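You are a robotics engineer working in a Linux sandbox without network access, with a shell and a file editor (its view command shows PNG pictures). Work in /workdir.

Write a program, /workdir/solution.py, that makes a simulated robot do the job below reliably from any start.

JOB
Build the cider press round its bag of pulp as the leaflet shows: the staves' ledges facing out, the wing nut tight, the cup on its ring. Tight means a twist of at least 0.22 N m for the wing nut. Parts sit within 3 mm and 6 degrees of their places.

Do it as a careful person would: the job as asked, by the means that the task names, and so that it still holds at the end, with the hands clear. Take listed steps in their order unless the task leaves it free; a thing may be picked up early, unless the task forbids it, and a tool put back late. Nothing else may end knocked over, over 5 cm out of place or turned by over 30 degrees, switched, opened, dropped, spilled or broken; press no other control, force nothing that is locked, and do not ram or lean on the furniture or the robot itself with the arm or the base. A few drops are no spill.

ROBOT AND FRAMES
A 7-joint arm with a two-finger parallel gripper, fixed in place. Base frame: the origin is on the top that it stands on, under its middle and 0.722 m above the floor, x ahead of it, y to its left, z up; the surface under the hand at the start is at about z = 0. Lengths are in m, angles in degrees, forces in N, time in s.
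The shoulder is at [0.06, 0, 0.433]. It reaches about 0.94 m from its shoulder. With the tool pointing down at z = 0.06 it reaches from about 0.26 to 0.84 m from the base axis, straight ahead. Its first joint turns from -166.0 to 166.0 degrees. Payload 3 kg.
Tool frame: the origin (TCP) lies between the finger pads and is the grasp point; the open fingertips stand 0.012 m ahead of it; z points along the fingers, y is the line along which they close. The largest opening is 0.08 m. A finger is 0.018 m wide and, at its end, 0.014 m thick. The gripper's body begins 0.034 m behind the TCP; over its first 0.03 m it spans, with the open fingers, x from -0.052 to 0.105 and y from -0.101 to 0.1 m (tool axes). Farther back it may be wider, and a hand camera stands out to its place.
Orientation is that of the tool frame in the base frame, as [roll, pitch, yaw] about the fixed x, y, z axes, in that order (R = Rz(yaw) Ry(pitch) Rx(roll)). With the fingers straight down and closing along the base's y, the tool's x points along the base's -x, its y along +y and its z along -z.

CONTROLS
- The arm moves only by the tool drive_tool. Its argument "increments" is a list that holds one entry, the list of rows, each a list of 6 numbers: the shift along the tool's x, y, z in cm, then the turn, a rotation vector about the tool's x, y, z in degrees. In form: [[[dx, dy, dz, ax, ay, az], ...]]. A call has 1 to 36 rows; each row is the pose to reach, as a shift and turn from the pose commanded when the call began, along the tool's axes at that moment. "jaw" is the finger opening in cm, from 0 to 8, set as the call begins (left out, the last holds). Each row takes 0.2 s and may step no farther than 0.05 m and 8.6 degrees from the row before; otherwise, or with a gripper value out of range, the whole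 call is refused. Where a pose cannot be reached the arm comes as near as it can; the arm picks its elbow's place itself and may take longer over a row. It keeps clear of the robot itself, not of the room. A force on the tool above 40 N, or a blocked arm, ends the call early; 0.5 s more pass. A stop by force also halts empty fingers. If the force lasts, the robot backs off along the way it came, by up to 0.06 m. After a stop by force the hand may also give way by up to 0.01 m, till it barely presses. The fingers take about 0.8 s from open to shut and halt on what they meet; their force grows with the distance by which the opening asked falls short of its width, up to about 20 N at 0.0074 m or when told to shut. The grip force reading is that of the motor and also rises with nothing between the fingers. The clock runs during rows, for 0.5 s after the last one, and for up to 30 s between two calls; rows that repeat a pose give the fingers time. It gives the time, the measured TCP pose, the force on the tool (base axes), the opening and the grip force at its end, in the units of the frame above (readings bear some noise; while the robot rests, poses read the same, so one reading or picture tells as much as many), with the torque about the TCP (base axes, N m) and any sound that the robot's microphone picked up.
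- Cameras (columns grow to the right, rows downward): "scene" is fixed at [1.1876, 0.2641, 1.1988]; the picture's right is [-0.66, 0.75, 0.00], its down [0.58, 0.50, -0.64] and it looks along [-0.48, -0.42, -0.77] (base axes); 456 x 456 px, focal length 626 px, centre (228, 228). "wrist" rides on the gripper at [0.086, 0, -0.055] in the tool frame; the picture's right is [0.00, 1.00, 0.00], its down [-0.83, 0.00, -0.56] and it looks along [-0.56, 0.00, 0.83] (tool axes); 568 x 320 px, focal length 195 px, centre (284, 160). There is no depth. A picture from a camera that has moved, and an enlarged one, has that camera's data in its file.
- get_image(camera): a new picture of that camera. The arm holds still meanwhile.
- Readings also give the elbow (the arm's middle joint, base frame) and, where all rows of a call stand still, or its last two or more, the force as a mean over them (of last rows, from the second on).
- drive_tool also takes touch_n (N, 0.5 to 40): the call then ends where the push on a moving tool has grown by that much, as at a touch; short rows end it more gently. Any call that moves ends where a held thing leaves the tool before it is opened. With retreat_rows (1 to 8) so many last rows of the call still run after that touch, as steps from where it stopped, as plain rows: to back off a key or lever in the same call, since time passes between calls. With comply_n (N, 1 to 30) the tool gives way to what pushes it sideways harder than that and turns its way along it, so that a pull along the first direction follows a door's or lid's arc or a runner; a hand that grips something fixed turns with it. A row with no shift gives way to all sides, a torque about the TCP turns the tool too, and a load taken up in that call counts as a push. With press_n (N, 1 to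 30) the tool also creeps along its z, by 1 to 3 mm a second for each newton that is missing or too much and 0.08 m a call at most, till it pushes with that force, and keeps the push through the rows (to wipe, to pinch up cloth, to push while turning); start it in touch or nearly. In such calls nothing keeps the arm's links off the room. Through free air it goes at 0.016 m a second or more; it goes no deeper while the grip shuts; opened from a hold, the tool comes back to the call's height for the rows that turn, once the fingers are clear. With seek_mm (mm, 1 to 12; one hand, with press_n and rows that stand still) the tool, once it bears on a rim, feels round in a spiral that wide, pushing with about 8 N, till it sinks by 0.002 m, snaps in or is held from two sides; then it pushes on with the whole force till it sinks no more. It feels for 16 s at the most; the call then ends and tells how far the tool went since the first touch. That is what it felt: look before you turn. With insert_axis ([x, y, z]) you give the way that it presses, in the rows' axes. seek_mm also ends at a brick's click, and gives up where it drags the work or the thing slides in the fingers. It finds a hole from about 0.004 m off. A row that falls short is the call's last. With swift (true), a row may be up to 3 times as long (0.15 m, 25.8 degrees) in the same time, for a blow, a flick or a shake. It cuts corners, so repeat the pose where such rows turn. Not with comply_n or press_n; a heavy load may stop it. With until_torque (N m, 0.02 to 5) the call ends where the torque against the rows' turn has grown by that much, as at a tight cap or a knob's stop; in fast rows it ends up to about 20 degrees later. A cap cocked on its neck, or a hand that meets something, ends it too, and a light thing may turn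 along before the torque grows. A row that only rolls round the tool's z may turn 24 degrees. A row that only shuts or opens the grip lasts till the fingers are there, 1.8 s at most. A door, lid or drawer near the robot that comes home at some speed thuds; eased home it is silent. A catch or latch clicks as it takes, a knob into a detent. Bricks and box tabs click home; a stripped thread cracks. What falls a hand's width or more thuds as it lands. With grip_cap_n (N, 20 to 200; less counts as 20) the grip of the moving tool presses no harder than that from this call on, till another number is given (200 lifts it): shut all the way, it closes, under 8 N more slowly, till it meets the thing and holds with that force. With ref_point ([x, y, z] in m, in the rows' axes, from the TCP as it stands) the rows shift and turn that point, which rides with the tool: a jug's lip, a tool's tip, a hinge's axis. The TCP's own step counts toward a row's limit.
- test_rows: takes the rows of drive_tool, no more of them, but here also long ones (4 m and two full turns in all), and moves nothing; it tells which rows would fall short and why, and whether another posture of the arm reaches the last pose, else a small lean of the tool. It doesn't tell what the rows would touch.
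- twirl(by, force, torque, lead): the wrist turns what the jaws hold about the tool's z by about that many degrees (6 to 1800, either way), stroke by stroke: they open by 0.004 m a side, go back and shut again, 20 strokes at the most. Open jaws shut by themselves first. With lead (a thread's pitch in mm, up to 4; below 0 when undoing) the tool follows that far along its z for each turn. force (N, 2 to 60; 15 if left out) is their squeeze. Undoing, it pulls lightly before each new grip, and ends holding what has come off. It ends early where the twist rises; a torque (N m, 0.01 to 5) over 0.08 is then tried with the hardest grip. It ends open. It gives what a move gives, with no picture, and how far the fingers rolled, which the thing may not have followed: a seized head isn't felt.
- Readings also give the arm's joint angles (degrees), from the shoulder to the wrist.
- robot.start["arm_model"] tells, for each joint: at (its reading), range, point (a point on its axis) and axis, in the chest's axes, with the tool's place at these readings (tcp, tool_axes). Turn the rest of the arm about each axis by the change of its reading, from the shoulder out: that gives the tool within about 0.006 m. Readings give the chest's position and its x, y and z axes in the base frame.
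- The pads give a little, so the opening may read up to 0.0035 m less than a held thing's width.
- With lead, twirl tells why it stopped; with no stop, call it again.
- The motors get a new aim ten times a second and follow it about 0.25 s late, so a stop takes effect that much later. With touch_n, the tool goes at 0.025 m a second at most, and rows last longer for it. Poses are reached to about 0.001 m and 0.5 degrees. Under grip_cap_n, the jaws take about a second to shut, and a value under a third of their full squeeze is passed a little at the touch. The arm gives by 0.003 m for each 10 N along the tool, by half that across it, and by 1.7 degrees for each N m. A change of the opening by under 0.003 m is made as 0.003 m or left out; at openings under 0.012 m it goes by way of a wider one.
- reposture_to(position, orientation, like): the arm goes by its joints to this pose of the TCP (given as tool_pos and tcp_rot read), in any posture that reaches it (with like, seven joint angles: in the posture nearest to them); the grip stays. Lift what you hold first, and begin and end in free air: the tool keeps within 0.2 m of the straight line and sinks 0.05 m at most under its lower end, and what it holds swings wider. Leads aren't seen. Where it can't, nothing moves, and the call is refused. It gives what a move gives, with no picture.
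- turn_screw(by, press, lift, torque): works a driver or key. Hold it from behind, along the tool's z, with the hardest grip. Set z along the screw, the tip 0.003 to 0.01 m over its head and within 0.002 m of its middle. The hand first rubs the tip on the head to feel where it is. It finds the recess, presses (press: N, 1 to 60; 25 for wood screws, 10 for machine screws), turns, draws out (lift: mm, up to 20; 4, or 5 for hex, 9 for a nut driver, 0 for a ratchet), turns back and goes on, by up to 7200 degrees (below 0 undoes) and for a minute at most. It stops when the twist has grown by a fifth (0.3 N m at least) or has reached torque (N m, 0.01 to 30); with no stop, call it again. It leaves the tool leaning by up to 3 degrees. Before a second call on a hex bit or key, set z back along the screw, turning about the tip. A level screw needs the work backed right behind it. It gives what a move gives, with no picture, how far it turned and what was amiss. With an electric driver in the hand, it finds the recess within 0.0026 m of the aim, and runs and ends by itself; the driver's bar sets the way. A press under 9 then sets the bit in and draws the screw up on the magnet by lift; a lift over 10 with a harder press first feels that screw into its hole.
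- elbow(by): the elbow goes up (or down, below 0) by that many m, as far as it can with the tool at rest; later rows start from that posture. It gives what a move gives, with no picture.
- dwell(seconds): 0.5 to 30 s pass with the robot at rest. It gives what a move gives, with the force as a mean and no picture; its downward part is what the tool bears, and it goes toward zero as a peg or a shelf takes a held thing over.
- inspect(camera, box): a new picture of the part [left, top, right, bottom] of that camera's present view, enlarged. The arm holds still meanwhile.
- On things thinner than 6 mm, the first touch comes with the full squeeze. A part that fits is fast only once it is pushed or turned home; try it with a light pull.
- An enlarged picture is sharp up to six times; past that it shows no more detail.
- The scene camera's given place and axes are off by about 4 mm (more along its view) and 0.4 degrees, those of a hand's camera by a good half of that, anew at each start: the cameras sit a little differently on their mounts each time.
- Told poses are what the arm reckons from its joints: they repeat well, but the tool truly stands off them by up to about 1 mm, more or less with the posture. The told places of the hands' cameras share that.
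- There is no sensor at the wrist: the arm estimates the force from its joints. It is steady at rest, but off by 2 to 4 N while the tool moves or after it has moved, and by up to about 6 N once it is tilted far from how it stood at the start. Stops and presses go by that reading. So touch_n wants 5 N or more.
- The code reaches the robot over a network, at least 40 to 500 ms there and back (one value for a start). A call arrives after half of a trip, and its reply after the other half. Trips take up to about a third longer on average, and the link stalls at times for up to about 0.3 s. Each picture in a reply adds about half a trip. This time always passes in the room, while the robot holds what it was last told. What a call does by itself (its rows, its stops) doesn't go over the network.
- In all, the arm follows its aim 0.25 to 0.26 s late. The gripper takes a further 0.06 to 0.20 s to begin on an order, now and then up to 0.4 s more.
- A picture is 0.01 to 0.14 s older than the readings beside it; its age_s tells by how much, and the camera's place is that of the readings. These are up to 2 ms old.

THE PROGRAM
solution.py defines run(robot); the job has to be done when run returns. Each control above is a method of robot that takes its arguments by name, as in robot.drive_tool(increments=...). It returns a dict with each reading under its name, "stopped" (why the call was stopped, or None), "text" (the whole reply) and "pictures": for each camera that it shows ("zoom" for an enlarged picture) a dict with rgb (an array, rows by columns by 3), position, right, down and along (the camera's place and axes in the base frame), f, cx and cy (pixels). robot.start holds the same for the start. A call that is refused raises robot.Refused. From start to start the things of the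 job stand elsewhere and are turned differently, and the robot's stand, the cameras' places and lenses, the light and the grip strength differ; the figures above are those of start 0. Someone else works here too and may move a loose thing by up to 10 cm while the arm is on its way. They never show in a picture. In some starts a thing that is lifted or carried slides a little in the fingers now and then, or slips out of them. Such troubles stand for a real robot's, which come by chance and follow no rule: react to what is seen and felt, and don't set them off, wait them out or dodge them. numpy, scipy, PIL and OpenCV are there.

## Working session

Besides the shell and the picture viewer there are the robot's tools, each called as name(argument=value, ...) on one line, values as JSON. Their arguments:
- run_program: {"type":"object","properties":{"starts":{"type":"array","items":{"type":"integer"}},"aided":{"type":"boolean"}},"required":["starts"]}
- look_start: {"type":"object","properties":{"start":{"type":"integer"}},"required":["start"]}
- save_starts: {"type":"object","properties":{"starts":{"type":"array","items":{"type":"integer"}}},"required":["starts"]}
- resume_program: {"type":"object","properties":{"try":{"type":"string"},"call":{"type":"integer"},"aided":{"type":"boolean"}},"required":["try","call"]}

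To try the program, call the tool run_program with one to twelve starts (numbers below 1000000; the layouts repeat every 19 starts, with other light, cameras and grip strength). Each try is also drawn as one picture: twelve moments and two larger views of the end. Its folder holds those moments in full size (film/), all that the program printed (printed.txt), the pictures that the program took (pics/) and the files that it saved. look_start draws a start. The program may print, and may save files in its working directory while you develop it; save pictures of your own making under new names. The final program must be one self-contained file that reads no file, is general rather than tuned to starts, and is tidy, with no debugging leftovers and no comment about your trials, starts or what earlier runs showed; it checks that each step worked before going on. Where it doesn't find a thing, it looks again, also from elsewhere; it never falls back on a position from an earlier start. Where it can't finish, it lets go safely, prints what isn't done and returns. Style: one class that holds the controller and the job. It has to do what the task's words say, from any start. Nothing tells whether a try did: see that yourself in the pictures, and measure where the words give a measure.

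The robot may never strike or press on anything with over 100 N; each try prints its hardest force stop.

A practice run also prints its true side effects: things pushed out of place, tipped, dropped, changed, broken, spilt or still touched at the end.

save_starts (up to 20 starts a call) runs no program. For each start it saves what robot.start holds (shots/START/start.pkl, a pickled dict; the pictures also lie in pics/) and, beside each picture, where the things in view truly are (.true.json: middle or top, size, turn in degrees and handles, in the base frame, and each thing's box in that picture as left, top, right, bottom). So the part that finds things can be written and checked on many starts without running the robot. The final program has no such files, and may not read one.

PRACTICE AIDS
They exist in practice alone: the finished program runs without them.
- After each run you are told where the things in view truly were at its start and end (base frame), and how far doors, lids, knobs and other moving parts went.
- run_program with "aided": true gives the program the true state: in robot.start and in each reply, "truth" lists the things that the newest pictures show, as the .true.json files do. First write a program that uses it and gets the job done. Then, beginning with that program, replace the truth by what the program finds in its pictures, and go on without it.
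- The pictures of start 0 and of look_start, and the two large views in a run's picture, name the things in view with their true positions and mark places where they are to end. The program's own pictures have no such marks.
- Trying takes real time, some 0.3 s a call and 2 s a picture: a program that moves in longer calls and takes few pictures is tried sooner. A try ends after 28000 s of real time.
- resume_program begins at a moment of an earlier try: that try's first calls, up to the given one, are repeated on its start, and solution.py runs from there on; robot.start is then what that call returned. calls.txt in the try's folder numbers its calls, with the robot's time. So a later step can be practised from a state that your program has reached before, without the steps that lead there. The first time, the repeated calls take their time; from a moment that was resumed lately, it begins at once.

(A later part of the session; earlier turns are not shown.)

run_program(starts=[133,134,135,136,137,138,139,140,141,142,143,144])

```text
start 133: the program ran to its end; ended at 1519 s after 936 calls; force stops 0; side effects: none; picture: runs/047_start133/film.png
truly, at the start (base frame, m): press stand middle [0.391, -0.297, 0.12], turned 179.0 degrees; stave middle [0.863, -0.202, 0.062], turned -141.0 degrees; stave middle [0.489, -0.188, 0.062], turned 172.0 degrees; stave middle [0.526, -0.436, 0.062], turned 2.0 degrees; stave middle [0.622, -0.452, 0.062], turned -120.0 degrees; stave middle [0.596, -0.068, 0.007], turned 180.0 degrees; stave middle [0.751, -0.128, 0.053], turned -167.0 degrees; stave middle [0.709, -0.386, 0.062], turned 76.0 degrees; stave middle [0.537, -0.07, 0.007], turned -28.0 degrees; hoop middle [0.816, -0.361, 0.017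], turned 86.0 degrees; half plate middle [0.2, -0.204, 0.023], turned 179.0 degrees; half plate middle [0.118, -0.203, 0.023], turned 179.0 degrees; packing block middle [-0.005, -0.281, 0.019], turned -7.0 degrees; packing block middle [0.142, -0.363, 0.019], turned 113.0 degrees; enamel cup middle [0.327, -0.141, 0.027], turned -73.0 degrees; wing nut middle [0.037, -0.338, 0.022], turned 179.0 degrees
truly, at the end (base frame, m): press stand middle [0.391, -0.297, 0.12], turned 179.0 degrees; stave middle [0.358, -0.297, 0.128], turned -91.0 degrees; stave middle [0.46, -0.342, 0.128], turned 44.0 degrees; stave middle [0.374, -0.34, 0.128], turned -46.0 degrees; stave middle [0.478, -0.299, 0.128], turned 89.0 degrees; stave middle [0.462, -0.257, 0.128], turned 134.0 degrees; stave middle [0.42, -0.238, 0.128], turned 179.0 degrees; stave middle [0.417, -0.359, 0.128], turned -1.0 degrees; stave middle [0.376, -0.254, 0.128], turned -137.0 degrees; hoop middle [0.416, -0.298, 0.166], turned -2.0 degrees; half plate middle [0.389, -0.298, 0.169], turned 178.0 degrees; half plate middle [0.447, -0.299, 0.169], turned -1.0 degrees; packing block middle [0.419, -0.28, 0.193], turned -1.0 degrees; packing block middle [0.419, -0.317, 0.193], turned 179.0 degrees; iron disc middle [0.417, -0.298, 0.209], turned -73.0 degrees; enamel cup middle [0.302, -0.295, 0.045], turned 59.0 degrees
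Setback: the hoop slid in the fingers.
The press is built and its wing nut is tight.

start 134: the program ran to its end; ended at 1443 s after 940 calls; force stops 0; side effects: none; picture: runs/047_start134/film.png
truly, at the start (base frame, m): press stand middle [0.292, 0.252, 0.12], turned -91.0 degrees; stave middle [0.151, 0.363, 0.062], turned -87.0 degrees; stave middle [0.275, 0.6, 0.062], turned -80.0 degrees; stave middle [0.409, 0.333, 0.062], turned -107.0 degrees; stave middle [0.134, 0.279, 0.062], turned 82.0 degrees; stave middle [0.154, 0.672, 0.062], turned -146.0 degrees; stave middle [0.282, 0.681, 0.062], turned -180.0 degrees; stave middle [0.06, 0.488, 0.007], turned 106.0 degrees; stave middle [0.217, 0.669, 0.062], turned -57.0 degrees; hoop middle [0.419, 0.589, 0.017], turned 19.0 degrees; half plate middle [0.198, 0.062, 0.023], turned -91.0 degrees; half plate middle [0.197, -0.02, 0.023], turned -91.0 degrees; packing block middle [0.277, -0.011, 0.019], turned -90.0 degrees; packing block middle [0.323, 0.096, 0.019], turned 6.0 degrees; iron disc middle [0.048, 0.274, 0.006], turned -62.0 degrees; enamel cup middle [0.264, -0.153, 0.027], turned -35.0 degrees
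truly, at the end (base frame, m): press stand middle [0.29, 0.252, 0.12], turned -91.0 degrees; stave middle [0.333, 0.236, 0.128], turned 44.0 degrees; stave middle [0.231, 0.28, 0.128], turned -91.0 degrees; stave middle [0.334, 0.321, 0.128], turned 134.0 degrees; stave middle [0.248, 0.237, 0.128], turned -46.0 degrees; stave middle [0.291, 0.339, 0.128], turned 179.0 degrees; stave middle [0.29, 0.219, 0.128], turned -1.0 degrees; stave middle [0.249, 0.322, 0.128], turned -136.0 degrees; stave middle [0.351, 0.279, 0.128], turned 89.0 degrees; hoop middle [0.291, 0.279, 0.166], turned 90.0 degrees; half plate middle [0.29, 0.251, 0.169], turned -91.0 degrees; half plate middle [0.291, 0.308, 0.169], turned 90.0 degrees; packing block middle [0.308, 0.28, 0.193], turned 89.0 degrees; packing block middle [0.272, 0.28, 0.193], turned 89.0 degrees; iron disc middle [0.29, 0.28, 0.209], turned -61.0 degrees; enamel cup middle [0.29, 0.163, 0.045], turned -27.0 degrees
Setback: a part was not where it had been.
Setback: the hand has too little room at a hoop.
The press is built and its wing nut is tight.

start 135: the program ran to its end; ended at 2757 s after 1487 calls; force stops 1, the hardest at 40 N; side effects: none; picture: runs/047_start135/film.png
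truly, at the start (base frame, m): press stand middle [0.152, 0.377, 0.118], turned 159.0 degrees; stave middle [0.137, 0.699, 0.062], turned -136.0 degrees; stave middle [0.331, 0.771, 0.062], turned 49.0 degrees; stave middle [0.268, 0.782, 0.062], turned 2.0 degrees; stave middle [0.201, 0.775, 0.062], turned 0.0 degrees; stave middle [0.201, 0.648, 0.062], turned -74.0 degrees; stave middle [0.39, 0.529, 0.062], turned -136.0 degrees; stave middle [0.391, 0.426, 0.062], turned 139.0 degrees; stave middle [0.375, 0.473, 0.062], turned 90.0 degrees; hoop middle [0.348, 0.647, 0.017], turned -90.0 degrees; half plate middle [0.188, 0.206, 0.023], turned -102.0 degrees; half plate middle [0.195, 0.082, 0.023], turned -90.0 degrees; packing block middle [0.355, 0.353, 0.019], turned 77.0 degrees; packing block middle [0.392, 0.156, 0.019], turned 70.0 degrees; iron disc middle [0.294, -0.092, 0.015], turned 28.0 degrees; enamel cup middle [0.307, 0.184, 0.027], turned -108.0 degrees
truly, at the end (base frame, m): press stand middle [0.13, 0.382, 0.118], turned 155.0 degrees; stave middle [0.18, 0.424, 0.127], turned 154.0 degrees; stave middle [0.099, 0.396, 0.124], turned -115.0 degrees; stave middle [0.129, 0.315, 0.125], turned -25.0 degrees; stave middle [0.209, 0.344, 0.128], turned 65.0 degrees; stave middle [0.098, 0.349, 0.124], turned -70.0 degrees; stave middle [0.175, 0.313, 0.127], turned 20.0 degrees; stave middle [0.133, 0.427, 0.125], turned -160.0 degrees; stave middle [0.21, 0.391, 0.128], turned 110.0 degrees; hoop middle [0.151, 0.369, 0.164], turned -23.0 degrees; half plate middle [0.179, 0.358, 0.168], turned -25.0 degrees; half plate middle [0.126, 0.384, 0.166], turned 155.0 degrees; packing block middle [0.143, 0.354, 0.191], turned 155.0 degrees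; packing block middle [0.162, 0.386, 0.192], turned 156.0 degrees; iron disc middle [0.151, 0.37, 0.207], turned -67.0 degrees; enamel cup middle [0.052, 0.419, 0.039], turned -59.0 degrees
Setback: a part was not where it had been.
Setback: the block slid in the fingers.
Setback: a part was not where it had been.
Setback: the cup slipped out of the fingers.
Setback: the hand did not get where it was to go: stopped in row 3: the force on the tool passed its limit at 40 N (the readings are from after the stop); the commanded pose is now the measured one.
Setback: a part was not where it had been.
Setback: the fingers did not come down on a cup as they should.
Setback: the stand was not where it had been.
Setback: the cup slipped out of the fingers.
The press is built and its wing nut is tight.

start 136: the program ran to its end; ended at 574 s after 349 calls; force stops 0; side effects: none; picture: runs/047_start136/film.png
truly, at the start (base frame, m): press stand middle [0.376, 0.208, 0.117], turned 145.0 degrees; stave middle [0.712, 0.418, 0.062], turned -50.0 degrees; stave middle [0.637, 0.179, 0.062], turned 83.0 degrees; stave middle [0.585, 0.059, 0.062], turned 49.0 degrees; stave middle [0.64, 0.039, 0.062], turned 38.0 degrees; stave middle [0.841, 0.412, 0.062], turned -3.0 degrees; stave middle [0.807, 0.457, 0.062], turned -65.0 degrees; stave middle [0.585, 0.486, 0.016], turned -147.0 degrees; stave middle [0.563, 0.14, 0.062], turned 16.0 degrees; hoop middle [0.812, 0.228, 0.017], turned -62.0 degrees; half plate middle [0.329, 0.033, 0.023], turned -135.0 degrees; half plate middle [0.517, -0.018, 0.023], turned 55.0 degrees; packing block middle [0.383, -0.043, 0.019], turned -135.0 degrees; packing block middle [0.394, -0.158, 0.019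], turned 47.0 degrees; enamel cup middle [0.262, -0.065, 0.027], turned 177.0 degrees; wing nut middle [0.286, -0.264, 0.022], turned -137.0 degrees
truly, at the end (base frame, m): press stand middle [0.376, 0.209, 0.117], turned 145.0 degrees; stave middle [0.348, 0.227, 0.123], turned -125.0 degrees; stave middle [0.363, 0.143, 0.125], turned -35.0 degrees; stave middle [0.432, 0.243, 0.125], turned 145.0 degrees; stave middle [0.447, 0.158, 0.128], turned 55.0 degrees; stave middle [0.408, 0.133, 0.127], turned 10.0 degrees; stave middle [0.814, 0.536, 0.007], turned 31.0 degrees; stave middle [0.457, 0.204, 0.126], turned 100.0 degrees; stave middle [0.338, 0.183, 0.124], turned -80.0 degrees; hoop middle [0.812, 0.228, 0.017], turned -62.0 degrees; half plate middle [0.329, 0.033, 0.023], turned -135.0 degrees; half plate middle [0.517, -0.018, 0.023], turned 55.0 degrees; packing block middle [0.383, -0.043, 0.019], turned -135.0 degrees; packing block middle [0.394, -0.158, 0.019], turned 47.0 degrees; iron disc middle [0.191, -0.194, 0.015], turned 61.0 degrees; enamel cup middle [0.262, -0.065, 0.027], turned 177.0 degrees
Setback: the stave slipped out of the fingers.
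Stopped: there is no way to bring a stave to its place.
Not done: stave not in its place, hoop not in its place, half plate not in its place, half plate not in its place, block not in its place, block not in its place, disc not in its place, wing nut not in its place, cup not in its place, wing nut not tight.

start 137: the program ran to its end; ended at 1751 s after 1021 calls; force stops 0; side effects: none; picture: runs/047_start137/film.png
truly, at the start (base frame, m): press stand middle [0.472, 0.158, 0.12], turned 104.0 degrees; stave middle [0.732, 0.325, 0.062], turned -96.0 degrees; stave middle [0.73, 0.502, 0.062], turned -27.0 degrees; stave middle [0.642, 0.244, 0.062], turned -120.0 degrees; stave middle [0.664, 0.07, 0.062], turned 81.0 degrees; stave middle [0.572, 0.484, 0.007], turned 19.0 degrees; stave middle [0.769, 0.376, 0.062], turned 121.0 degrees; stave middle [0.691, 0.491, 0.062], turned -21.0 degrees; stave middle [0.677, 0.336, 0.062], turned -130.0 degrees; hoop middle [0.815, 0.196, 0.017], turned 172.0 degrees; half plate middle [0.324, 0.028, 0.023], turned -134.0 degrees; half plate middle [0.267, -0.03, 0.023], turned -134.0 degrees; packing block middle [0.376, -0.236, 0.019], turned 42.0 degrees; packing block middle [0.47, -0.108, 0.019], turned -128.0 degrees; iron disc middle [0.171, -0.192, 0.015], turned 50.0 degrees; enamel cup middle [0.264, -0.123, 0.027], turned -134.0 degrees
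truly, at the end (base frame, m): press stand middle [0.473, 0.157, 0.12], turned 103.0 degrees; stave middle [0.493, 0.072, 0.128], turned 13.0 degrees; stave middle [0.465, 0.189, 0.128], turned -167.0 degrees; stave middle [0.428, 0.162, 0.128], turned -122.0 degrees; stave middle [0.447, 0.079, 0.128], turned -32.0 degrees; stave middle [0.511, 0.182, 0.128], turned 149.0 degrees; stave middle [0.53, 0.099, 0.128], turned 58.0 degrees; stave middle [0.421, 0.116, 0.128], turned -77.0 degrees; stave middle [0.538, 0.144, 0.128], turned 103.0 degrees; hoop middle [0.48, 0.131, 0.166], turned 104.0 degrees; half plate middle [0.472, 0.158, 0.169], turned 103.0 degrees; half plate middle [0.487, 0.101, 0.169], turned -76.0 degrees; packing block middle [0.497, 0.135, 0.193], turned 104.0 degrees; packing block middle [0.461, 0.127, 0.193], turned -76.0 degrees; iron disc middle [0.479, 0.131, 0.209], turned 87.0 degrees; enamel cup middle [0.452, 0.244, 0.045], turned -76.0 degrees
Setback: the stave slid in the fingers.
Setback: the hoop slid in the fingers.
Setback: the hoop slid in the fingers.
Setback: a hoop does not sit as it should.
Setback: the half plate slipped out of the fingers.
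The press is built and its wing nut is tight.

start 138: the program ran to its end; ended at 1525 s after 955 calls; force stops 0; side effects: none; picture: runs/047_start138/film.png
truly, at the start (base frame, m): press stand middle [0.393, -0.304, 0.12], turned 180.0 degrees; stave middle [0.862, -0.275, 0.062], turned -173.0 degrees; stave middle [0.84, -0.225, 0.062], turned -105.0 degrees; stave middle [0.498, -0.068, 0.007], turned -13.0 degrees; stave middle [0.55, -0.268, 0.062], turned 109.0 degrees; stave middle [0.74, -0.163, 0.062], turned -74.0 degrees; stave middle [0.841, -0.313, 0.062], turned 47.0 degrees; stave middle [0.569, -0.094, 0.011], turned -44.0 degrees; stave middle [0.397, -0.166, 0.062], turned -17.0 degrees; hoop middle [0.643, -0.407, 0.017], turned 166.0 degrees; half plate middle [0.268, -0.134, 0.023], turned -180.0 degrees; half plate middle [0.144, -0.248, 0.023], turned 102.0 degrees; packing block middle [0.065, -0.343, 0.019], turned -89.0 degrees; packing block middle [0.126, -0.425, 0.019], turned 177.0 degrees; iron disc middle [-0.065, -0.236, 0.015], turned -169.0 degrees; enamel cup middle [0.011, -0.242, 0.027], turned 7.0 degrees
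truly, at the end (base frame, m): press stand middle [0.393, -0.304, 0.12], turned 179.0 degrees; stave middle [0.464, -0.262, 0.128], turned 134.0 degrees; stave middle [0.361, -0.304, 0.128], turned -90.0 degrees; stave middle [0.378, -0.346, 0.128], turned -46.0 degrees; stave middle [0.481, -0.305, 0.128], turned 90.0 degrees; stave middle [0.42, -0.365, 0.128], turned -1.0 degrees; stave middle [0.379, -0.261, 0.128], turned -135.0 degrees; stave middle [0.421, -0.244, 0.128], turned 179.0 degrees; stave middle [0.463, -0.347, 0.128], turned 45.0 degrees; hoop middle [0.422, -0.304, 0.166], turned 179.0 degrees; half plate middle [0.392, -0.306, 0.169], turned 179.0 degrees; half plate middle [0.451, -0.306, 0.169], turned -1.0 degrees; packing block middle [0.421, -0.324, 0.193], turned 0.0 degrees; packing block middle [0.422, -0.288, 0.193], turned 0.0 degrees; iron disc middle [0.422, -0.304, 0.209], turned -178.0 degrees; enamel cup middle [0.305, -0.303, 0.045], turned 36.0 degrees
Setback: the hand has too little room at a stave.
Setback: a part was not where it had been.
Setback: the half plate slid in the fingers.
The press is built and its wing nut is tight.

start 139: the program ran to its end; ended at 1653 s after 923 calls; force stops 0; side effects: none; picture: runs/047_start139/film.png
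truly, at the start (base frame, m): press stand middle [0.3, 0.395, 0.12], turned -91.0 degrees; stave middle [0.302, 0.827, 0.062], turned -75.0 degrees; stave middle [0.147, 0.577, 0.062], turned -9.0 degrees; stave middle [0.143, 0.413, 0.062], turned -104.0 degrees; stave middle [0.181, 0.556, 0.062], turned 90.0 degrees; stave middle [0.075, 0.525, 0.016], turned -55.0 degrees; stave middle [0.303, 0.713, 0.062], turned -108.0 degrees; stave middle [0.4, 0.555, 0.062], turned -39.0 degrees; stave middle [0.175, 0.499, 0.062], turned 7.0 degrees; hoop middle [0.45, 0.708, 0.017], turned -117.0 degrees; half plate middle [0.14, 0.255, 0.023], turned -107.0 degrees; half plate middle [0.207, 0.122, 0.023], turned -91.0 degrees; packing block middle [0.392, 0.153, 0.019], turned -91.0 degrees; packing block middle [0.328, 0.134, 0.019], turned 129.0 degrees; iron disc middle [0.186, 0.033, 0.015], turned -91.0 degrees; enamel cup middle [0.145, 0.33, 0.027], turned -177.0 degrees
truly, at the end (base frame, m): press stand middle [0.299, 0.395, 0.12], turned -91.0 degrees; stave middle [0.343, 0.464, 0.128], turned 134.0 degrees; stave middle [0.239, 0.423, 0.128], turned -91.0 degrees; stave middle [0.342, 0.379, 0.128], turned 44.0 degrees; stave middle [0.3, 0.482, 0.128], turned 179.0 degrees; stave middle [0.257, 0.465, 0.128], turned -136.0 degrees; stave middle [0.299, 0.362, 0.128], turned -1.0 degrees; stave middle [0.36, 0.422, 0.128], turned 89.0 degrees; stave middle [0.257, 0.38, 0.128], turned -46.0 degrees; hoop middle [0.299, 0.421, 0.166], turned 89.0 degrees; half plate middle [0.299, 0.451, 0.169], turned 90.0 degrees; half plate middle [0.299, 0.393, 0.169], turned -91.0 degrees; packing block middle [0.282, 0.422, 0.193], turned 90.0 degrees; packing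 block middle [0.317, 0.423, 0.193], turned 90.0 degrees; iron disc middle [0.3, 0.422, 0.209], turned 81.0 degrees; enamel cup middle [0.299, 0.304, 0.045], turned -93.0 degrees
The press is built and its wing nut is tight.

start 140: the program ran to its end; ended at 1551 s after 910 calls; force stops 0; side effects: none; picture: runs/047_start140/film.png
truly, at the start (base frame, m): press stand middle [0.349, 0.124, 0.119], turned -153.0 degrees; stave middle [0.744, 0.32, 0.062], turned -99.0 degrees; stave middle [0.509, 0.303, 0.062], turned 143.0 degrees; stave middle [0.49, 0.04, 0.062], turned 36.0 degrees; stave middle [0.537, 0.458, 0.007], turned -149.0 degrees; stave middle [0.698, 0.364, 0.062], turned -131.0 degrees; stave middle [0.529, 0.014, 0.062], turned -32.0 degrees; stave middle [0.673, 0.257, 0.062], turned -56.0 degrees; stave middle [0.523, 0.075, 0.062], turned 97.0 degrees; hoop middle [0.76, 0.129, 0.017], turned 5.0 degrees; half plate middle [0.24, -0.058, 0.023], turned -135.0 degrees; half plate middle [0.182, -0.115, 0.023], turned -135.0 degrees; packing block middle [0.417, -0.101, 0.019], turned 3.0 degrees; packing block middle [0.331, -0.222, 0.019], turned -30.0 degrees; iron disc middle [0.105, -0.164, 0.015], turned -135.0 degrees; enamel cup middle [0.156, -0.25, 0.027], turned -34.0 degrees
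truly, at the end (base frame, m): press stand middle [0.35, 0.125, 0.119], turned -153.0 degrees; stave middle [0.321, 0.11, 0.126], turned -63.0 degrees; stave middle [0.347, 0.192, 0.125], turned -153.0 degrees; stave middle [0.392, 0.195, 0.125], turned 162.0 degrees; stave middle [0.317, 0.156, 0.125], turned -108.0 degrees; stave middle [0.402, 0.084, 0.127], turned 28.0 degrees; stave middle [0.356, 0.08, 0.127], turned -18.0 degrees; stave middle [0.428, 0.166, 0.126], turned 117.0 degrees; stave middle [0.432, 0.12, 0.127], turned 72.0 degrees; hoop middle [0.372, 0.138, 0.164], turned -153.0 degrees; half plate middle [0.347, 0.124, 0.167], turned -152.0 degrees; half plate middle [0.4, 0.153, 0.167], turned 27.0 degrees; packing block middle [0.382, 0.124, 0.192], turned 29.0 degrees; packing block middle [0.365, 0.155, 0.191], turned -152.0 degrees; iron disc middle [0.373, 0.14, 0.207], turned -17.0 degrees; enamel cup middle [0.272, 0.083, 0.044], turned -60.0 degrees
The press is built and its wing nut is tight.

start 141: the program ran to its end; ended at 1679 s after 926 calls; force stops 1, the hardest at 40 N; side effects: none; picture: runs/047_start141/film.png
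truly, at the start (base frame, m): press stand middle [0.299, 0.347, 0.12], turned -90.0 degrees; stave middle [0.136, 0.78, 0.062], turned -128.0 degrees; stave middle [0.141, 0.672, 0.062], turned -163.0 degrees; stave middle [0.204, 0.812, 0.062], turned 122.0 degrees; stave middle [0.33, 0.568, 0.062], turned -164.0 degrees; stave middle [0.418, 0.543, 0.062], turned 41.0 degrees; stave middle [0.073, 0.464, 0.016], turned -26.0 degrees; stave middle [0.455, 0.426, 0.062], turned -40.0 degrees; stave middle [0.459, 0.619, 0.062], turned -8.0 degrees; hoop middle [0.351, 0.743, 0.017], turned 79.0 degrees; half plate middle [0.12, 0.294, 0.021], turned 89.0 degrees; half plate middle [0.209, 0.074, 0.023], turned -90.0 degrees; packing block middle [0.152, 0.377, 0.019], turned -110.0 degrees; packing block middle [0.389, 0.098, 0.019], turned -105.0 degrees; iron disc middle [0.266, -0.004, 0.015], turned 12.0 degrees; enamel cup middle [0.251, -0.104, 0.027], turned -12.0 degrees
truly, at the end (base frame, m): press stand middle [0.299, 0.347, 0.12], turned -90.0 degrees; stave middle [0.299, 0.314, 0.128], turned 0.0 degrees; stave middle [0.299, 0.435, 0.128], turned -180.0 degrees; stave middle [0.342, 0.417, 0.128], turned 135.0 degrees; stave middle [0.342, 0.332, 0.128], turned 46.0 degrees; stave middle [0.238, 0.375, 0.128], turned -90.0 degrees; stave middle [0.256, 0.332, 0.128], turned -45.0 degrees; stave middle [0.256, 0.418, 0.128], turned -135.0 degrees; stave middle [0.36, 0.375, 0.128], turned 90.0 degrees; hoop middle [0.299, 0.373, 0.166], turned -89.0 degrees; half plate middle [0.299, 0.404, 0.169], turned 91.0 degrees; half plate middle [0.299, 0.345, 0.169], turned -90.0 degrees; packing block middle [0.28, 0.375, 0.193], turned 90.0 degrees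; packing block middle [0.316, 0.376, 0.193], turned 90.0 degrees; iron disc middle [0.299, 0.375, 0.209], turned 46.0 degrees; enamel cup middle [0.299, 0.259, 0.045], turned -54.0 degrees
Setback: the stave slipped out of the fingers.
Setback: a part was not where it had been.
Setback: the wing nut slipped out of the fingers.
The press is built and its wing nut is tight.

start 142: the program ran to its end; ended at 1754 s after 1170 calls; force stops 1, the hardest at 40 N; side effects: none; picture: runs/047_start142/film.png
truly, at the start (base frame, m): press stand middle [0.375, -0.047, 0.12], turned -134.0 degrees; stave middle [0.356, 0.263, 0.016], turned -50.0 degrees; stave middle [0.415, 0.136, 0.062], turned 51.0 degrees; stave middle [0.742, 0.371, 0.007], turned -66.0 degrees; stave middle [0.532, 0.008, 0.062], turned -51.0 degrees; stave middle [0.597, 0.376, 0.062], turned -38.0 degrees; stave middle [0.464, 0.266, 0.062], turned -121.0 degrees; stave middle [0.483, 0.4, 0.007], turned 3.0 degrees; stave middle [0.373, 0.17, 0.062], turned 100.0 degrees; hoop middle [0.697, 0.121, 0.017], turned 22.0 degrees; half plate middle [0.31, 0.129, 0.023], turned 14.0 degrees; half plate middle [0.121, -0.183, 0.023], turned -134.0 degrees; packing block middle [0.381, -0.227, 0.019], turned -136.0 degrees; packing block middle [0.206, -0.009, 0.019], turned 105.0 degrees; iron disc middle [0.037, -0.364, 0.015], turned 141.0 degrees; enamel cup middle [0.092, -0.314, 0.027], turned -56.0 degrees
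truly, at the end (base frame, m): press stand middle [0.375, -0.047, 0.12], turned -134.0 degrees; stave middle [0.393, 0.034, 0.128], turned -179.0 degrees; stave middle [0.395, -0.087, 0.128], turned 1.0 degrees; stave middle [0.333, -0.028, 0.128], turned -89.0 degrees; stave middle [0.35, 0.015, 0.128], turned -134.0 degrees; stave middle [0.352, -0.07, 0.128], turned -44.0 degrees; stave middle [0.436, 0.017, 0.128], turned 136.0 degrees; stave middle [0.438, -0.068, 0.128], turned 46.0 degrees; stave middle [0.454, -0.025, 0.128], turned 91.0 degrees; hoop middle [0.394, -0.027, 0.166], turned -133.0 degrees; half plate middle [0.374, -0.047, 0.169], turned -134.0 degrees; half plate middle [0.415, -0.006, 0.169], turned 47.0 degrees; packing block middle [0.408, -0.04, 0.193], turned 47.0 degrees; packing block middle [0.382, -0.014, 0.193], turned -133.0 degrees; iron disc middle [0.395, -0.026, 0.209], turned -81.0 degrees; enamel cup middle [0.314, -0.111, 0.045], turned -88.0 degrees
Setback: the fingers did not come down on a block as they should.
Setback: the hand did not get where it was to go: None.
Setback: the block slid in the fingers.
The press is built and its wing nut is tight.

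start 143: the program ran to its end; ended at 731 s after 340 calls; force stops 0; side effects: none; picture: runs/047_start143/film.png
truly, at the start (base frame, m): press stand middle [0.301, 0.333, 0.12], turned -89.0 degrees; stave middle [0.071, 0.777, 0.007], turned 74.0 degrees; stave middle [0.252, 0.684, 0.062], turned 19.0 degrees; stave middle [0.448, 0.606, 0.062], turned -80.0 degrees; stave middle [0.213, 0.507, 0.062], turned -5.0 degrees; stave middle [0.205, 0.79, 0.062], turned 61.0 degrees; stave middle [0.169, 0.435, 0.062], turned -49.0 degrees; stave middle [0.081, 0.346, 0.007], turned 119.0 degrees; stave middle [0.159, 0.236, 0.062], turned 163.0 degrees; hoop middle [0.357, 0.626, 0.017], turned -89.0 degrees; half plate middle [0.213, 0.14, 0.023], turned -89.0 degrees; half plate middle [0.214, 0.058, 0.023], turned -89.0 degrees; packing block middle [0.424, 0.267, 0.019], turned -102.0 degrees; packing block middle [0.145, 0.327, 0.019], turned 25.0 degrees; iron disc middle [0.195, -0.031, 0.015], turned -89.0 degrees; enamel cup middle [0.372, 0.068, 0.027], turned 93.0 degrees
truly, at the end (base frame, m): press stand middle [0.301, 0.333, 0.12], turned -89.0 degrees; stave middle [0.071, 0.777, 0.007], turned 74.0 degrees; stave middle [0.361, 0.361, 0.128], turned 90.0 degrees; stave middle [0.24, 0.36, 0.128], turned -89.0 degrees; stave middle [0.169, 0.435, 0.062], turned -49.0 degrees; stave middle [0.081, 0.346, 0.007], turned 119.0 degrees; stave middle [0.159, 0.236, 0.062], turned 163.0 degrees; hoop middle [0.357, 0.626, 0.017], turned -89.0 degrees; half plate middle [0.213, 0.14, 0.023], turned -89.0 degrees; half plate middle [0.214, 0.058, 0.023], turned -89.0 degrees; packing block middle [0.424, 0.267, 0.019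], turned -102.0 degrees; packing block middle [0.145, 0.327, 0.019], turned 25.0 degrees; iron disc middle [0.195, -0.031, 0.015], turned -89.0 degrees; enamel cup middle [0.372, 0.068, 0.027], turned 93.0 degrees; wing nut middle [0.359, -0.09, 0.022], turned 105.0 degrees; green work board middle [0.396, 0.336, 0.013], turned -89.0 degrees
Setback: a part was not where it had been.
Stopped: a stave is not to be found.
Not done: stave not in its place, stave not in its place, stave not in its place, stave not in its place, hoop not in its place, half plate not in its place, half plate not in its place, block not in its place, block not in its place, disc not in its place, wing nut not in its place, cup not in its place, wing nut not tight.

start 144: the program ran to its end; ended at 1498 s after 910 calls; force stops 0; side effects: none; picture: runs/047_start144/film.png
truly, at the start (base frame, m): press stand middle [0.504, 0.085, 0.12], turned -136.0 degrees; stave middle [0.572, 0.367, 0.062], turned -58.0 degrees; stave middle [0.617, 0.327, 0.062], turned -130.0 degrees; stave middle [0.684, 0.235, 0.062], turned -38.0 degrees; stave middle [0.713, 0.304, 0.062], turned 49.0 degrees; stave middle [0.851, 0.309, 0.062], turned -169.0 degrees; stave middle [0.458, 0.242, 0.062], turned 29.0 degrees; stave middle [0.554, 0.453, 0.007], turned -152.0 degrees; stave middle [0.757, 0.451, 0.062], turned -22.0 degrees; hoop middle [0.775, 0.159, 0.017], turned 53.0 degrees; half plate middle [0.304, 0.017, 0.023], turned -136.0 degrees; half plate middle [0.244, -0.04, 0.023], turned -136.0 degrees; packing block middle [0.645, 0.039, 0.019], turned 56.0 degrees; packing block middle [0.279, -0.29, 0.019], turned -152.0 degrees; iron disc middle [0.139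, -0.175, 0.015], turned 57.0 degrees; enamel cup middle [0.298, 0.133, 0.024], turned 101.0 degrees
truly, at the end (base frame, m): press stand middle [0.504, 0.085, 0.12], turned -136.0 degrees; stave middle [0.523, 0.044, 0.128], turned -1.0 degrees; stave middle [0.482, 0.148, 0.128], turned -136.0 degrees; stave middle [0.568, 0.145, 0.128], turned 134.0 degrees; stave middle [0.566, 0.061, 0.128], turned 44.0 degrees; stave middle [0.585, 0.103, 0.128], turned 89.0 degrees; stave middle [0.464, 0.105, 0.128], turned -91.0 degrees; stave middle [0.526, 0.165, 0.128], turned 179.0 degrees; stave middle [0.481, 0.062, 0.128], turned -46.0 degrees; hoop middle [0.525, 0.104, 0.166], turned -136.0 degrees; half plate middle [0.545, 0.125, 0.169], turned 44.0 degrees; half plate middle [0.504, 0.083, 0.169], turned -137.0 degrees; packing block middle [0.513, 0.117, 0.193], turned 45.0 degrees; packing block middle [0.537, 0.091, 0.193], turned 44.0 degrees; iron disc middle [0.525, 0.104, 0.209], turned 139.0 degrees; enamel cup middle [0.439, 0.024, 0.045], turned 9.0 degrees
Setback: the stave slipped out of the fingers.
Setback: the stave slipped out of the fingers.
Setback: the stave slipped out of the fingers.
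The press is built and its wing nut is tight.
```

```bash
cd /workdir; export OMP_NUM_THREADS=1 OPENBLAS_NUM_THREADS=1; tail -n 32 runs/047_start143/log.txt | cut -c1-330
```

```text
   [view 71]
   swing off 3.24 [  56.   36.   12.   79.  -25.   53. -125.] [  59.   36.    8.   80.  -22.   52. -126.] None
   swing off 3.34 [  52.    8.    3.  120.  -25.   45. -102.] [  55.    8.   -0.  120.  -24.   45. -102.] None
stave [0.61] [[0.42, False], [0.23, False], [0.22, False], [0.37, False], [0.34, False], [0.23, False], [0.21, False], [0.21, False], [0.06, False], [0.11, False], [0.06, False], [0.13, False]]
  search stave 14 [['[159.6 235.6   9. ][ 0.   0.  72.9]', 0.61], ['[212.2 881.4  18. ][-90.5 -19.2  89.5]', 0.36], ['[251.4 829.   17.2][ 90.2 -34.1  89.6]', 0.32]]
   [view 72]
   [view 73]
   [view 74]
   [view 75]
stave [] [[0.74, False], [0.14, False], [0.08, False], [0.07, False], [0.04, False], [0.14, False], [0.07, False], [0.13, False], [0.08, False], [0.07, False], [0.05, False], [0.07, False], [0.11, False]]
  close look stave 4 [['[212.2 881.4  18. ][-90.5 -19.2  89.5]', 0.36], ['[251.4 829.   17.2][ 90.2 -34.1  89.6]', 0.32]]
   [view 76]
   [view 77]
   [view 78]
   [view 79]
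   swing off 5.6 [  83.   46.   -1.  108.   -9.  -18. -132.] [  83.   47.    1.  108.   -3.  -17. -138.] None
stave [] [[0.09, False], [0.11, False], [0.13, False], [0.07, False], [0.11, False], [0.1, False], [0.13, False], [0.11, False], [0.09, False], [0.08, False], [0.12, False], [0.12, False], [0.11, False]]
  close look stave 3 [['[251.4 829.   17.2][ 90.2 -34.1  89.6]', 0.32]]
   [view 80]
   [view 81]
   [view 82]
   swing off 5.32 [  58.   64.   14.   52.    5.   54. -172.] [  60.   64.    9.   52.   11.   54. -174.] None
   swing off 3.38 [  76.   44.   -3.   96.  -47.   12. -184.] [  78.   44.   -5.   96.  -44.   10. -186.] None
   swing off 3.7 [  44.   49.   23.  108.  -18.  -14. -152.] [  44.   49.   24.  108.  -15.  -14. -156.] None
stave [] [[0.12, False], [0.1, False], [0.1, False], [0.11, False], [0.06, False], [0.1, False], [0.11, False], [0.05, False], [0.08, False], [0.08, False], [0.13, False], [0.07, False], [0.09, False]]
  close look stave 3 []
   [view 83]
   [view 84]
   [view 85]
Stopped: a stave is not to be found.
Not done: stave not in its place, stave not in its place, stave not in its place, stave not in its place, hoop not in its place, half plate not in its place, half plate not in its place, block not in its place, block not in its place, disc not in its place, wing nut not in its place, cup not in its place, wing nut not tight.
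## state 5 time 730.4 cpu 343
```

```bash
cd /workdir; tail -n 24 runs/047_start136/log.txt | cut -c1-300
```

```text
   [view 87]
  stand moved [-0.01 -0.14 -0.24 -0.06 -0.03  0.85] support 0.83 261.24
   [view 88]
  line up [-0.27 -0.58  0.24] [-0.08  0.13 -0.01]
  held stave change [ 0.   -0.08 -0.   -2.29 -0.8  -0.85] support [0.79, 0.83] 30.15 0.0319
   [view 89]
  stand moved [ 0.15 -0.12  0.33 -0.   -0.03 -0.38] support 0.83 260.58
   [view 90]
  line up [1.2  0.78 0.32] [-0.   -0.32  0.08]
  held stave change [-0.    0.07  0.    3.03  0.87  1.1 ] support [0.8, 0.82] 30.15 0.0319
   [view 91]
  stand moved [ 0.06  0.39 -0.28  0.04  0.01  0.14] support 0.82 261.63
   [view 92]
  line up [-0.61 -0.48 -0.07] [-0.11  0.09  0.01]
  feel stopped in row 25: TOUCH short [0.13 0.04 3.8 ] force [-0.7  1.2  0.3]
  seated? [-0.94  0.33 -0.2 ] 0 0
  stand moved [-0.68 -0.35  0.23  0.53 -0.31 -0.7 ] support 0.82 288.12
   [view 93]
   [view 94]
  in seat [-43.2 -43.3  65.8][  -0.2   -0.1 -135. ] [0.7, 0.53, 0.71] 41.65
## state 7 time 572.7 cpu 112
Stopped: there is no way to bring a stave to its place.
Not done: stave not in its place, hoop not in its place, half plate not in its place, half plate not in its place, block not in its place, block not in its place, disc not in its place, wing nut not in its place, cup not in its place, wing nut not tight.
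## state 8 time 572.7 cpu 155
```

```bash
cd /workdir; python3 tools/chk2.py <<'E'
133 391 -297 120 179; 358 -297 128 460 -342 128 374 -340 128 478 -299 128 462 -257 128 420 -238 128 417 -359 128 376 -254 128; 416 -298 166 389 -298 169 447 -299 169 419 -280 193 419 -317 193 417 -298 209 302 -295 45
134 290 252 120 -91; 333 236 128 231 280 128 334 321 128 248 237 128 291 339 128 290 219 128 249 322 128 351 279 128; 291 279 166 290 251 169 291 308 169 308 280 193 272 280 193 290 280 209 290 163 45
135 130 382 118 155; 180 424 127 99 396 124 129 315 125 209 344 128 98 349 124 175 313 127 133 427 125 210 391 128; 151 369 164 179 358 168 126 384 166 143 354 191 162 386 192 151 370 207 52 419 39
137 473 157 120 103; 493 72 128 465 189 128 428 162 128 447 79 128 511 182 128 530 99 128 421 116 128 538 144 128; 480 131 166 472 158 169 487 101 169 497 135 193 461 127 193 479 131 209 452 244 45
138 393 -304 120 179; 464 -262 128 361 -304 128 378 -346 128 481 -305 128 420 -365 128 379 -261 128 421 -244 128 463 -347 128; 422 -304 166 392 -306 169 451 -306 169 421 -324 193 422 -288 193 422 -304 209 305 -303 45
139 299 395 120 -91; 343 464 128 239 423 128 342 379 128 300 482 128 257 465 128 299 362 128 360 422 128 257 380 128; 299 421 166 299 451 169 299 393 169 282 422 193 317 423 193 300 422 209 299 304 45
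140 350 125 119 -153; 321 110 126 347 192 125 392 195 125 317 156 125 402 84 127 356 80 127 428 166 126 432 120 127; 372 138 164 347 124 167 400 153 167 382 124 192 365 155 191 373 140 207 272 83 44
141 299 347 120 -90; 299 314 128 299 435 128 342 417 128 342 332 128 238 375 128 256 332 128 256 418 128 360 375 128; 299 373 166 299 404 169 299 345 169 280 375 193 316 376 193 299 375 209 299 259 45
142 375 -47 120 -134; 393 34 128 395 -87 128 333 -28 128 350 15 128 352 -70 128 436 17 128 438 -68 128 454 -25 128; 394 -27 166 374 -47 169 415 -6 169 408 -40 193 382 -14 193 395 -26 209 314 -111 45
144 504 85 120 -136; 523 44 128 482 148 128 568 145 128 566 61 128 585 103 128 464 105 128 526 165 128 481 62 128; 525 104 166 545 125 169 504 83 169 513 117 193 537 91 193 525 104 209 439 24 45
E
```

```text
133 tilt 0.0 | stave 0.9 hoop 2.2 plates 0.6 0.6 blocks 0.4 1.5 disc 1.2 cup 0.8 | z [157, 160, 160, 184, 184, 200, 36]
134 tilt 0.0 | stave 1.0 hoop 0.4 plates 1.2 0.5 blocks 1.2 0.9 disc 1.1 cup 0.9 | z [157, 160, 160, 184, 184, 200, 36]
135 tilt 2.1 | stave 1.1 hoop 2.1 plates 0.4 1.6 blocks 1.3 2.6 disc 0.3 cup 0.8 | z [157, 160, 160, 184, 185, 200, 36]
137 tilt 0.0 | stave 1.0 hoop 1.1 plates 0.9 1.3 blocks 0.6 1.0 disc 0.7 cup 0.3 | z [157, 160, 160, 184, 184, 200, 36]
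138 tilt 0.0 | stave 0.9 hoop 1.2 plates 2.1 1.7 blocks 1.8 2.0 disc 1.2 cup 1.2 | z [157, 160, 160, 184, 184, 200, 36]
139 tilt 0.0 | stave 0.9 hoop 1.3 plates 0.9 0.3 blocks 0.6 1.1 disc 0.5 cup 1.3 | z [157, 160, 160, 184, 184, 200, 36]
140 tilt 1.1 | stave 0.9 hoop 2.1 plates 1.5 0.9 blocks 1.0 0.5 disc 0.9 cup 0.9 | z [157, 160, 160, 185, 184, 200, 37]
141 tilt 0.0 | stave 0.4 hoop 1.7 plates 0.1 0.4 blocks 1.0 1.7 disc 0.3 cup 1.3 | z [157, 160, 160, 184, 184, 200, 36]
142 tilt 0.0 | stave 0.6 hoop 0.4 plates 0.9 1.0 blocks 1.4 1.1 disc 1.3 cup 1.0 | z [157, 160, 160, 184, 184, 200, 36]
144 tilt 0.0 | stave 0.8 hoop 0.8 plates 0.7 1.2 blocks 1.2 0.3 disc 0.8 cup 1.2 | z [157, 160, 160, 184, 184, 200, 36]
```

```bash
cd /workdir; grep -n "^==\|Setback\|^## state\|search\|close look\|confirm\|round" runs/047_start143/log.txt | cut -c1-260 | head -60
```

```text
14:  confirm stave [120.4 763.    6.5][-15.9 -90.    0. ] moved [0.0003, 180.0] support 0.79 144.67
18:  confirm stave [126.8 371.5   6.5][ 29.4 -90.    0. ] moved [0.0008, 180.0] support 0.78 144.75
20:== 144 stave seat [204.4 791.1   9. ][  0.    0.  -26.5] grip [ 1.5  0.  90. ][180.  20.   0.] [ 69.  80.  17.  41.   3.  57. -84.] [   6.   25.   29.  138. -148.  -10.   90.] 1.0 cpu 71
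21:    round stave [0.12 0.76 0.01] [0.0014, 0.29] 0.65 57.9
23:  confirm stave [204.7 790.7   9. ][  0.    0.  -29.3] moved [0.0006, 2.8] support 0.8 45.89
26:  confirm stave [205.4 790.2   9. ][  0.    0.  -29.3] moved [0.0008, 0.013] support 0.84 104.62
58:## state 1 time 196.9 cpu 72
59:== 197 stave seat [448.  606.6   9. ][   0.     0.  -169.3] grip [ 7.  0. 70.][180.  20.   0.] [ 60.  56.  -2.  90. -34.  24.  78.] [  39.   26.    7.  131.   17.   39. -150.] 1.0 cpu 74
61:  confirm stave [446.5 606.2   9. ][   0.     0.  -170.9] moved [0.0016, 1.57] support 0.72 52.68
64:  confirm stave [447.1 606.3   9. ][   0.     0.  -170.7] moved [0.0006, 0.15] support 0.74 108.31
92:## state 2 time 244.1 cpu 75
93:== 244 stave seat [251.2 685.    9. ][  0.    0.  -70.9] grip [ 1.5  0.  90. ][180.  20.   0.] [ 65.  53.  10.  96.  16.  16. -54.] [  48.   26.   14.  126.  -21.   49. -192.] 1.0 cpu 77
94:    round stave [0.12 0.76 0.01] [0.0008, 0.42] 0.55 63.11
96:  confirm stave [251.2 685.8   9. ][  0.   0. -71.] moved [0.0009, 0.0237] support 0.7 45.93
99:  confirm stave [251.1 686.    9. ][  0.    0.  -71.3] moved [0.0002, 0.3] support 0.81 94.18
121:## state 3 time 283.2 cpu 79
122:== 283 stave seat [212.3 507.6   9. ][  0.    0.  -95.1] grip [ 7.  0. 90.][180.   0.   0.] [ 73.  34.  -0. 129.   0.  17. -12.] [  0.  23.  54. 151. -54.  23. 102.] 1.0 cpu 85
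123:    round stave [0.17 0.43 0.01] [0.0004, 0.22] 0.67 45.29
125:  confirm stave [212.4 506.5   9. ][  0.    0.  -95.1] moved [0.0011, 0.0401] support 0.72 48.83
128:  confirm stave [212.1 506.1   9. ][  0.   0. -95.] moved [0.0004, 0.12] support 0.78 97.04
161:## state 4 time 338.6 cpu 87
162:== 339 stave seat [159.5 235.3   9. ][ 0.   0.  74.9] grip [11.5  0.  72. ][180.  10.   0.] [ 59.  37.  17. 138. 147. -19.  30.] [-14.  30.  47. 147. -41.  19. -66.] 1.0 cpu 90
164:    round half plate [0.21 0.17 0.01] [0.0013, 1.18] 0.78 70.33
165:  confirm stave [159.  236.6   9. ][ 0.   0.  72.9] moved [0.0014, 2.0] support 0.8 51.64
167:  confirm stave [158.8 232.3   9. ][ 0.   0.  73.7] moved [0.0043, 0.75] support 0.81 95.07
169:Setback: a part was not where it had been.
170:    round block [0.15 0.33 0.01] [0.0012, 0.19] 0.73 52.41
171:    round block [0.43 0.27 0.01] [0.0011, 0.11] 0.79 52.08
172:    round stave [0.13 0.37 0.01] [0.0014, 0.25] 0.76 72.6
173:    round stave [0.17 0.43 0.01] [0.0024, 1.11] 0.51 34.9
175:  search stave 4 []
181:    round block [0.14 0.33 0.01] [0.0004, 0.14] 0.74 49.73
182:    round block [0.43 0.27 0.01] [0.0015, 0.31] 0.59 52.98
183:    round stave [0.13 0.37 0.01] [0.0005, 0.27] 0.73 72.03
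184:    round stave [0.17 0.43 0.01] [0.0019, 1.24] 0.67 89.0
186:  search stave 4 []
194:  search stave 14 [['[ 493.8 -149.5   17.1][-85.4 -26.3 -92.2]', 0.38], ['[ 501.6 -150.6   18. ][-90.6  24.2  81.9]', 0.36], ['[317.6 823.9  21. ][ 88.9  38.1 -90.5]', 0.36]]
202:  close look stave 4 [['[ 501.6 -150.6   18. ][-90.6  24.2  81.9]', 0.36], ['[317.6 823.9  21. ][ 88.9  38.1 -90.5]', 0.36], ['[481.3 -87.4  18.3][-86.9  39.6 -89.1]', 0.31]]
208:  close look stave 4 [['[317.6 823.9  21. ][ 88.9  38.1 -90.5]', 0.36], ['[481.3 -87.4  18.3][-86.9  39.6 -89.1]', 0.31]]
214:  close look stave 3 [['[481.3 -87.4  18.3][-86.9  39.6 -89.1]', 0.31]]
221:  search stave 14 [['[159.6 235.6   9. ][ 0.   0.  72.9]', 0.61], ['[212.2 881.4  18. ][-90.5 -19.2  89.5]', 0.36], ['[251.4 829.   17.2][ 90.2 -34.1  89.6]', 0.32]]
227:  close look stave 4 [['[212.2 881.4  18. ][-90.5 -19.2  89.5]', 0.36], ['[251.4 829.   17.2][ 90.2 -34.1  89.6]', 0.32]]
234:  close look stave 3 [['[251.4 829.   17.2][ 90.2 -34.1  89.6]', 0.32]]
242:  close look stave 3 []
248:## state 5 time 730.4 cpu 343
```

```bash
cd /workdir; grep -n "^==\|Setback\|search\|close look\|STOP" runs/047_start136/log.txt | cut -c1-260 | head -30; echo; grep -n "^==\|Setback\|STOP" runs/047_start135/log.txt | cut -c1-230 | tail -32
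```

```text
15:== 95 stave seat [710.2 417.7   9. ][   0.     0.  -140.1] grip [ 7.  0. 70.][180.  20.   0.] [ 31.  63.   2.  81.   4.  17. -12.] [  97.   42.  -51.  131. -155.  -21. -114.] 1.0 cpu 56
50:== 151 stave seat [635.1 178.9   9. ][ 0.  0. -7.] grip [ 1.5  0.  90. ][180.  10.   0.] [  17.   44.   -1.  104.    7.   41. -162.] [  22.   17.   -8.  145. -142.  -12.  102.] 1.0 cpu 68
89:== 209 stave seat [805. 457.   9.][   0.     0.  -155.6] grip [ 1.5  0.  97. ][180.  40.   0.] [34. 83. -5. 46. -8. 11. 18.] [ -12.   23.   24.  134.   22.   54. -150.] 1.0 cpu 73
101:  STOP 232.5 stopped in row 8: the held thing left the tool; the commanded pose is now the measured one 0.0 [ 0.9  3.1 -2.5]
102:Setback: the stave slipped out of the fingers.
105:  search stave 3 [['[838.6 490.4   6.5][-59. -90.   0.]', 0.78]]
113:== 248 stave seat [639.2  38.7   9. ][  0.    0.  -50.1] grip [ 1.5  0.  90. ][180.   0.   0.] [   3.   39.    0.  117.   -0.   24. -126.] [  90.   29.  -57.  148.   57.   26. -162.] 1.0 cpu 77
144:== 292 stave seat [583.6  58.1   9. ][  0.    0.  -41.8] grip [ 8.5  0.  72. ][180.  10.   0.] [   1.   39.    4.  121.   11.   28. -144.] [  39.   21.   -4.  139.   -9.   29. -192.] 1.0 cpu 82
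180:== 337 stave seat [562.4 139.8   9. ][  0.    0.  -72.6] grip [10.  0. 72.][180.  10.   0.] [   2.   37.   11.  127.   12.   17. -108.] [  61.   21.  -15.  145.  157.   -8. -120.] 1.0 cpu 85
213:== 389 stave stage [839.1 411.3   9. ][  0.    0.  -92.9] grip [ -2.4  -8.  101. ][-180.   50.  -90.] [ 37.  86. -21.  40. -38.  21.  78.] [  31.   58.   12.   83.   21.   80. -150.] 1.0 cpu 98
230:== 436 stave seat [417.1 440.5   0. ][-0.   0.  90.6] grip [10.  0. 72.][180.  10.   0.] [  30.   48.   22.  109.  -38.   40. -192.] [-50.  28.  51. 155. -62.  15. -42.] 1.0 cpu 101
263:== 481 stave stage [617.5 444.3  15.9][-90.   -0.   39.9] grip [ -0. -10.  70.][-180.   50.  -90.] [ 58.  77.  -9.  58. -34.  62. -54.] [  16.   59.   23.   95.   28.   58. -138.] 1.0 cpu 108
279:== 528 stave seat [449.4 439.7   0. ][-0.  -0.  60.6] grip [10.  0. 72.][180.  10.   0.] [  45.   47.    4.  104.   -8.   39. -186.] [  21.   21.    5.  139.   -2.   29. -162.] 1.0 cpu 111

282:== 428 stave seat [-27.1 579.9   0. ][  0.    0.  179.3] grip [ 8.5  0.  78. ][180.   0.   0.] [103.  43.  -3. 114.   6.  23.  96.] [  18.   24.   40.  145.  -50.   22. -102.] 1.0 cpu 113
324:== 489 stave seat [391.3 425.    9. ][ 0.  0. 49.] grip [10.  0. 72.][180.  10.   0.] [  55.   41.   -3.  116.    4.   34. -180.] [  49.   23.   28.  140.  -37.   32. -186.] 1.0 cpu 117
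354:== 530 hoop seat [348.9 646.7   9. ][ 0.   0.  89.6] grip [-83.   0.  17.][180.  10. 180.] [ 59.  55.   4. 105.   8.  11. -36.] [-28.  42.  71. 151. -65.  36. -60.] 1.0 cpu 120
381:== 570 half plate stage [195.  110.3   9. ][  0.    0.  -90.7] grip [26. 28. 28.][180.  10.  90.] [   6.   41.    3.  150. -147.    0.  -24.] [  99.   53.   -0.  101.    3.   36. -174.] 1.0 cpu 131
403:== 622 half plate seat [-56.6 559.4   0. ][0.  0.  0.5] grip [ 26.  -20.   31.5][180. -20.  90.] [ 101.   52.   -9.  104. -130.   -6.  -42.] [ 76.  14.   0. 141.   1.  45.   6.] 1.0 cpu 134
451:== 674 half plate DRAG [195.3 235.1   9. ][   0.     0.  -102.9] to [288.4 167.6  49.5][179.7  -1.5  29. ] 0.08 [ 62.  35.  -6. 148. 148.   5.  60.] 1.0
462:== 702 half plate seat [237.8 235.6   9. ][   0.     0.  -102.1] grip [26.  20.  34.5][-180.  -20.  -90.] [-12.  44.  27. 153. -65.  12.  90.] [ 52.  13.  17. 142.  -8.  46.   6.] 1.0 cpu 142
499:== 749 block seat [355.6 353.    9. ][   0.     0.  -103.4] grip [-34.   0.  21.][180. -30.   0.] [ 57.  49.  -3. 110. -11.  50. -12.] [  8.  28.  78. 150. -69.  64. -18.] 1.0 cpu 147
525:== 783 block seat [391.5 155.6   9. ][   0.     0.  -110.3] grip [34.  0. 21.][180.  30.   0.] [ -63.   69.   39.  139. -141.   13.   30.] [-27.  44.  74. 151. -32.  31. -84.] 1.0 cpu 151
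536:Setback: the block slid in the fingers.
581:== 840 disc seat [294.2 -93.1   9. ][ 0.   0.  90.1] grip [ 0.   0.  13.5][180.   0. 160.] [ -39.   41.    5.  144. -147.    6.   42.] [-22.  36.  85. 154. -64.  42. -42.] 1.0 cpu 157
611:== 894 cup seat [306.8 185.    9. ][ 0.   0.  89.9] grip [ 0.  0. 26.][180.  30. -80.] [  27.   36.    6.  145.   16.   28. -174.] [  86.   44.    1.  116.   -8.   50. -180.] 1.0 cpu 176
641:== 951 wing nut stage [377.4 -38.4   9. ][ 0.   0.  92.9] grip [ 0.  0. 20.][180. -20. -25.] [ -55.   51.   21.  133. -144.   -5. -144.] [101.  60.  -3.  87.   5.  53.   0.] 1.0 cpu 183
660:== 1006 wing nut seat [-27.  599.2   0. ][  0.   0. -60.] grip [ 0.  0. 20.][180.   0.   0.] [100.  53.  -1. 106.   3.  21. -24.] [  69.   -6.    4.  159.   -3.   27. -174.] 1.0 cpu 185
852:== 1382 slide [ 0.  0. 26.][-180.   30.  -40.] 0.06 [  67.   40.   30.  118.  -45.   63. -186.]
856:Setback: a part was not where it had been.
862:== 1397 cup seat [ 96.1 465.8  22.2][-0.  -1.7 17.1] grip [ 0.  0. 26.][180.  30.  80.] [  93.   44.   -5.  116.   -3.   50. -186.] [  89.   38.    4.  130.  -34.   42. -186.] 1.0 cpu 215
870:  STOP 1426.7 stopped in row 5: the held thing left the tool; the commanded pose is now the measured one 0.0109 [-0.3  1.6  0.5]
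871:Setback: the cup slipped out of the fingers.
878:== 1436 cup seat [ 95.6 464.7  22.1][-0.  -2.1  2. ] grip [ 0.  0. 26.][180.  30. 100.] [  92.   44.   -3.  116.   -8.   50. -186.] [  89.   38.    4.  130.  -34.   42. -186.] 1.0 cpu 245
905:  STOP 1502.4 stopped in row 3: the force on the tool passed its limit at 40 N (the readings are from after the stop); the commanded pose is now the measured one 0.0596 [0.9 0.1 0.7]
906:Setback: the hand did not get where it was to go: stopped in row 3: the force on the tool passed its limit at 40 N (the readings are from after the stop); the commanded pose is now the measured one.
907:== 1505 cup DRAG [ 68.9 406.4  22.8][-1.  -1.8 30. ] to [  6.3 395.   80.4][172.  -24.7 -40.3] 0.08 [ 64.  35.  29. 138. -43.  44.  -6.] 1.0
910:Setback: a part was not where it had been.
939:== 1622 cup DRAG [ 54.  413.5  21.7][ 0.  -1.9  8. ] to [ 53.5 485.7  72. ][178.3  -1.2 160.1] 0.08 [ 92.  35.  -1. 138.  10.   5. 102.] 1.0
946:Setback: the fingers did not come down on a cup as they should.
1030:== 2042 cup DRAG [ 53.8 413.5  21.8][ 0.  -2.   4.9] to [ 40.1 486.4  71.6][178.9  -3.6 174.6] 0.08 [ 87.  35.   5. 138.   7.   6.  90.] 1.0
1040:== 2095 cup seat [ 52.9 420.8  23.2][-0.5 -1.4 13.8] grip [ 0.  0. 26.][180.  30. 100.] [  95.   40.   -1.  125.  -15.   45. -186.] [  83.   39.   11.  131.  -50.   44. -186.] 1.0 cpu 719
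1058:Setback: the stand was not where it had been.
1095:  STOP 2309.5 the held thing left the tool; the commanded pose is now the measured one 0.0115 [0.3 0.7 0.1]
1096:Setback: the cup slipped out of the fingers.
1186:== 2668 cup seat [437.2 107.9  31.7][  0.  -86.9  34.9] grip [ 0.  0. 32.][-180.  -60. -180.] [  19.   36.   -4.  143.  156.   26. -174.] [ 93.  52.  13. 110. -48.  82.  -6.] 1.0 cpu 1041
```

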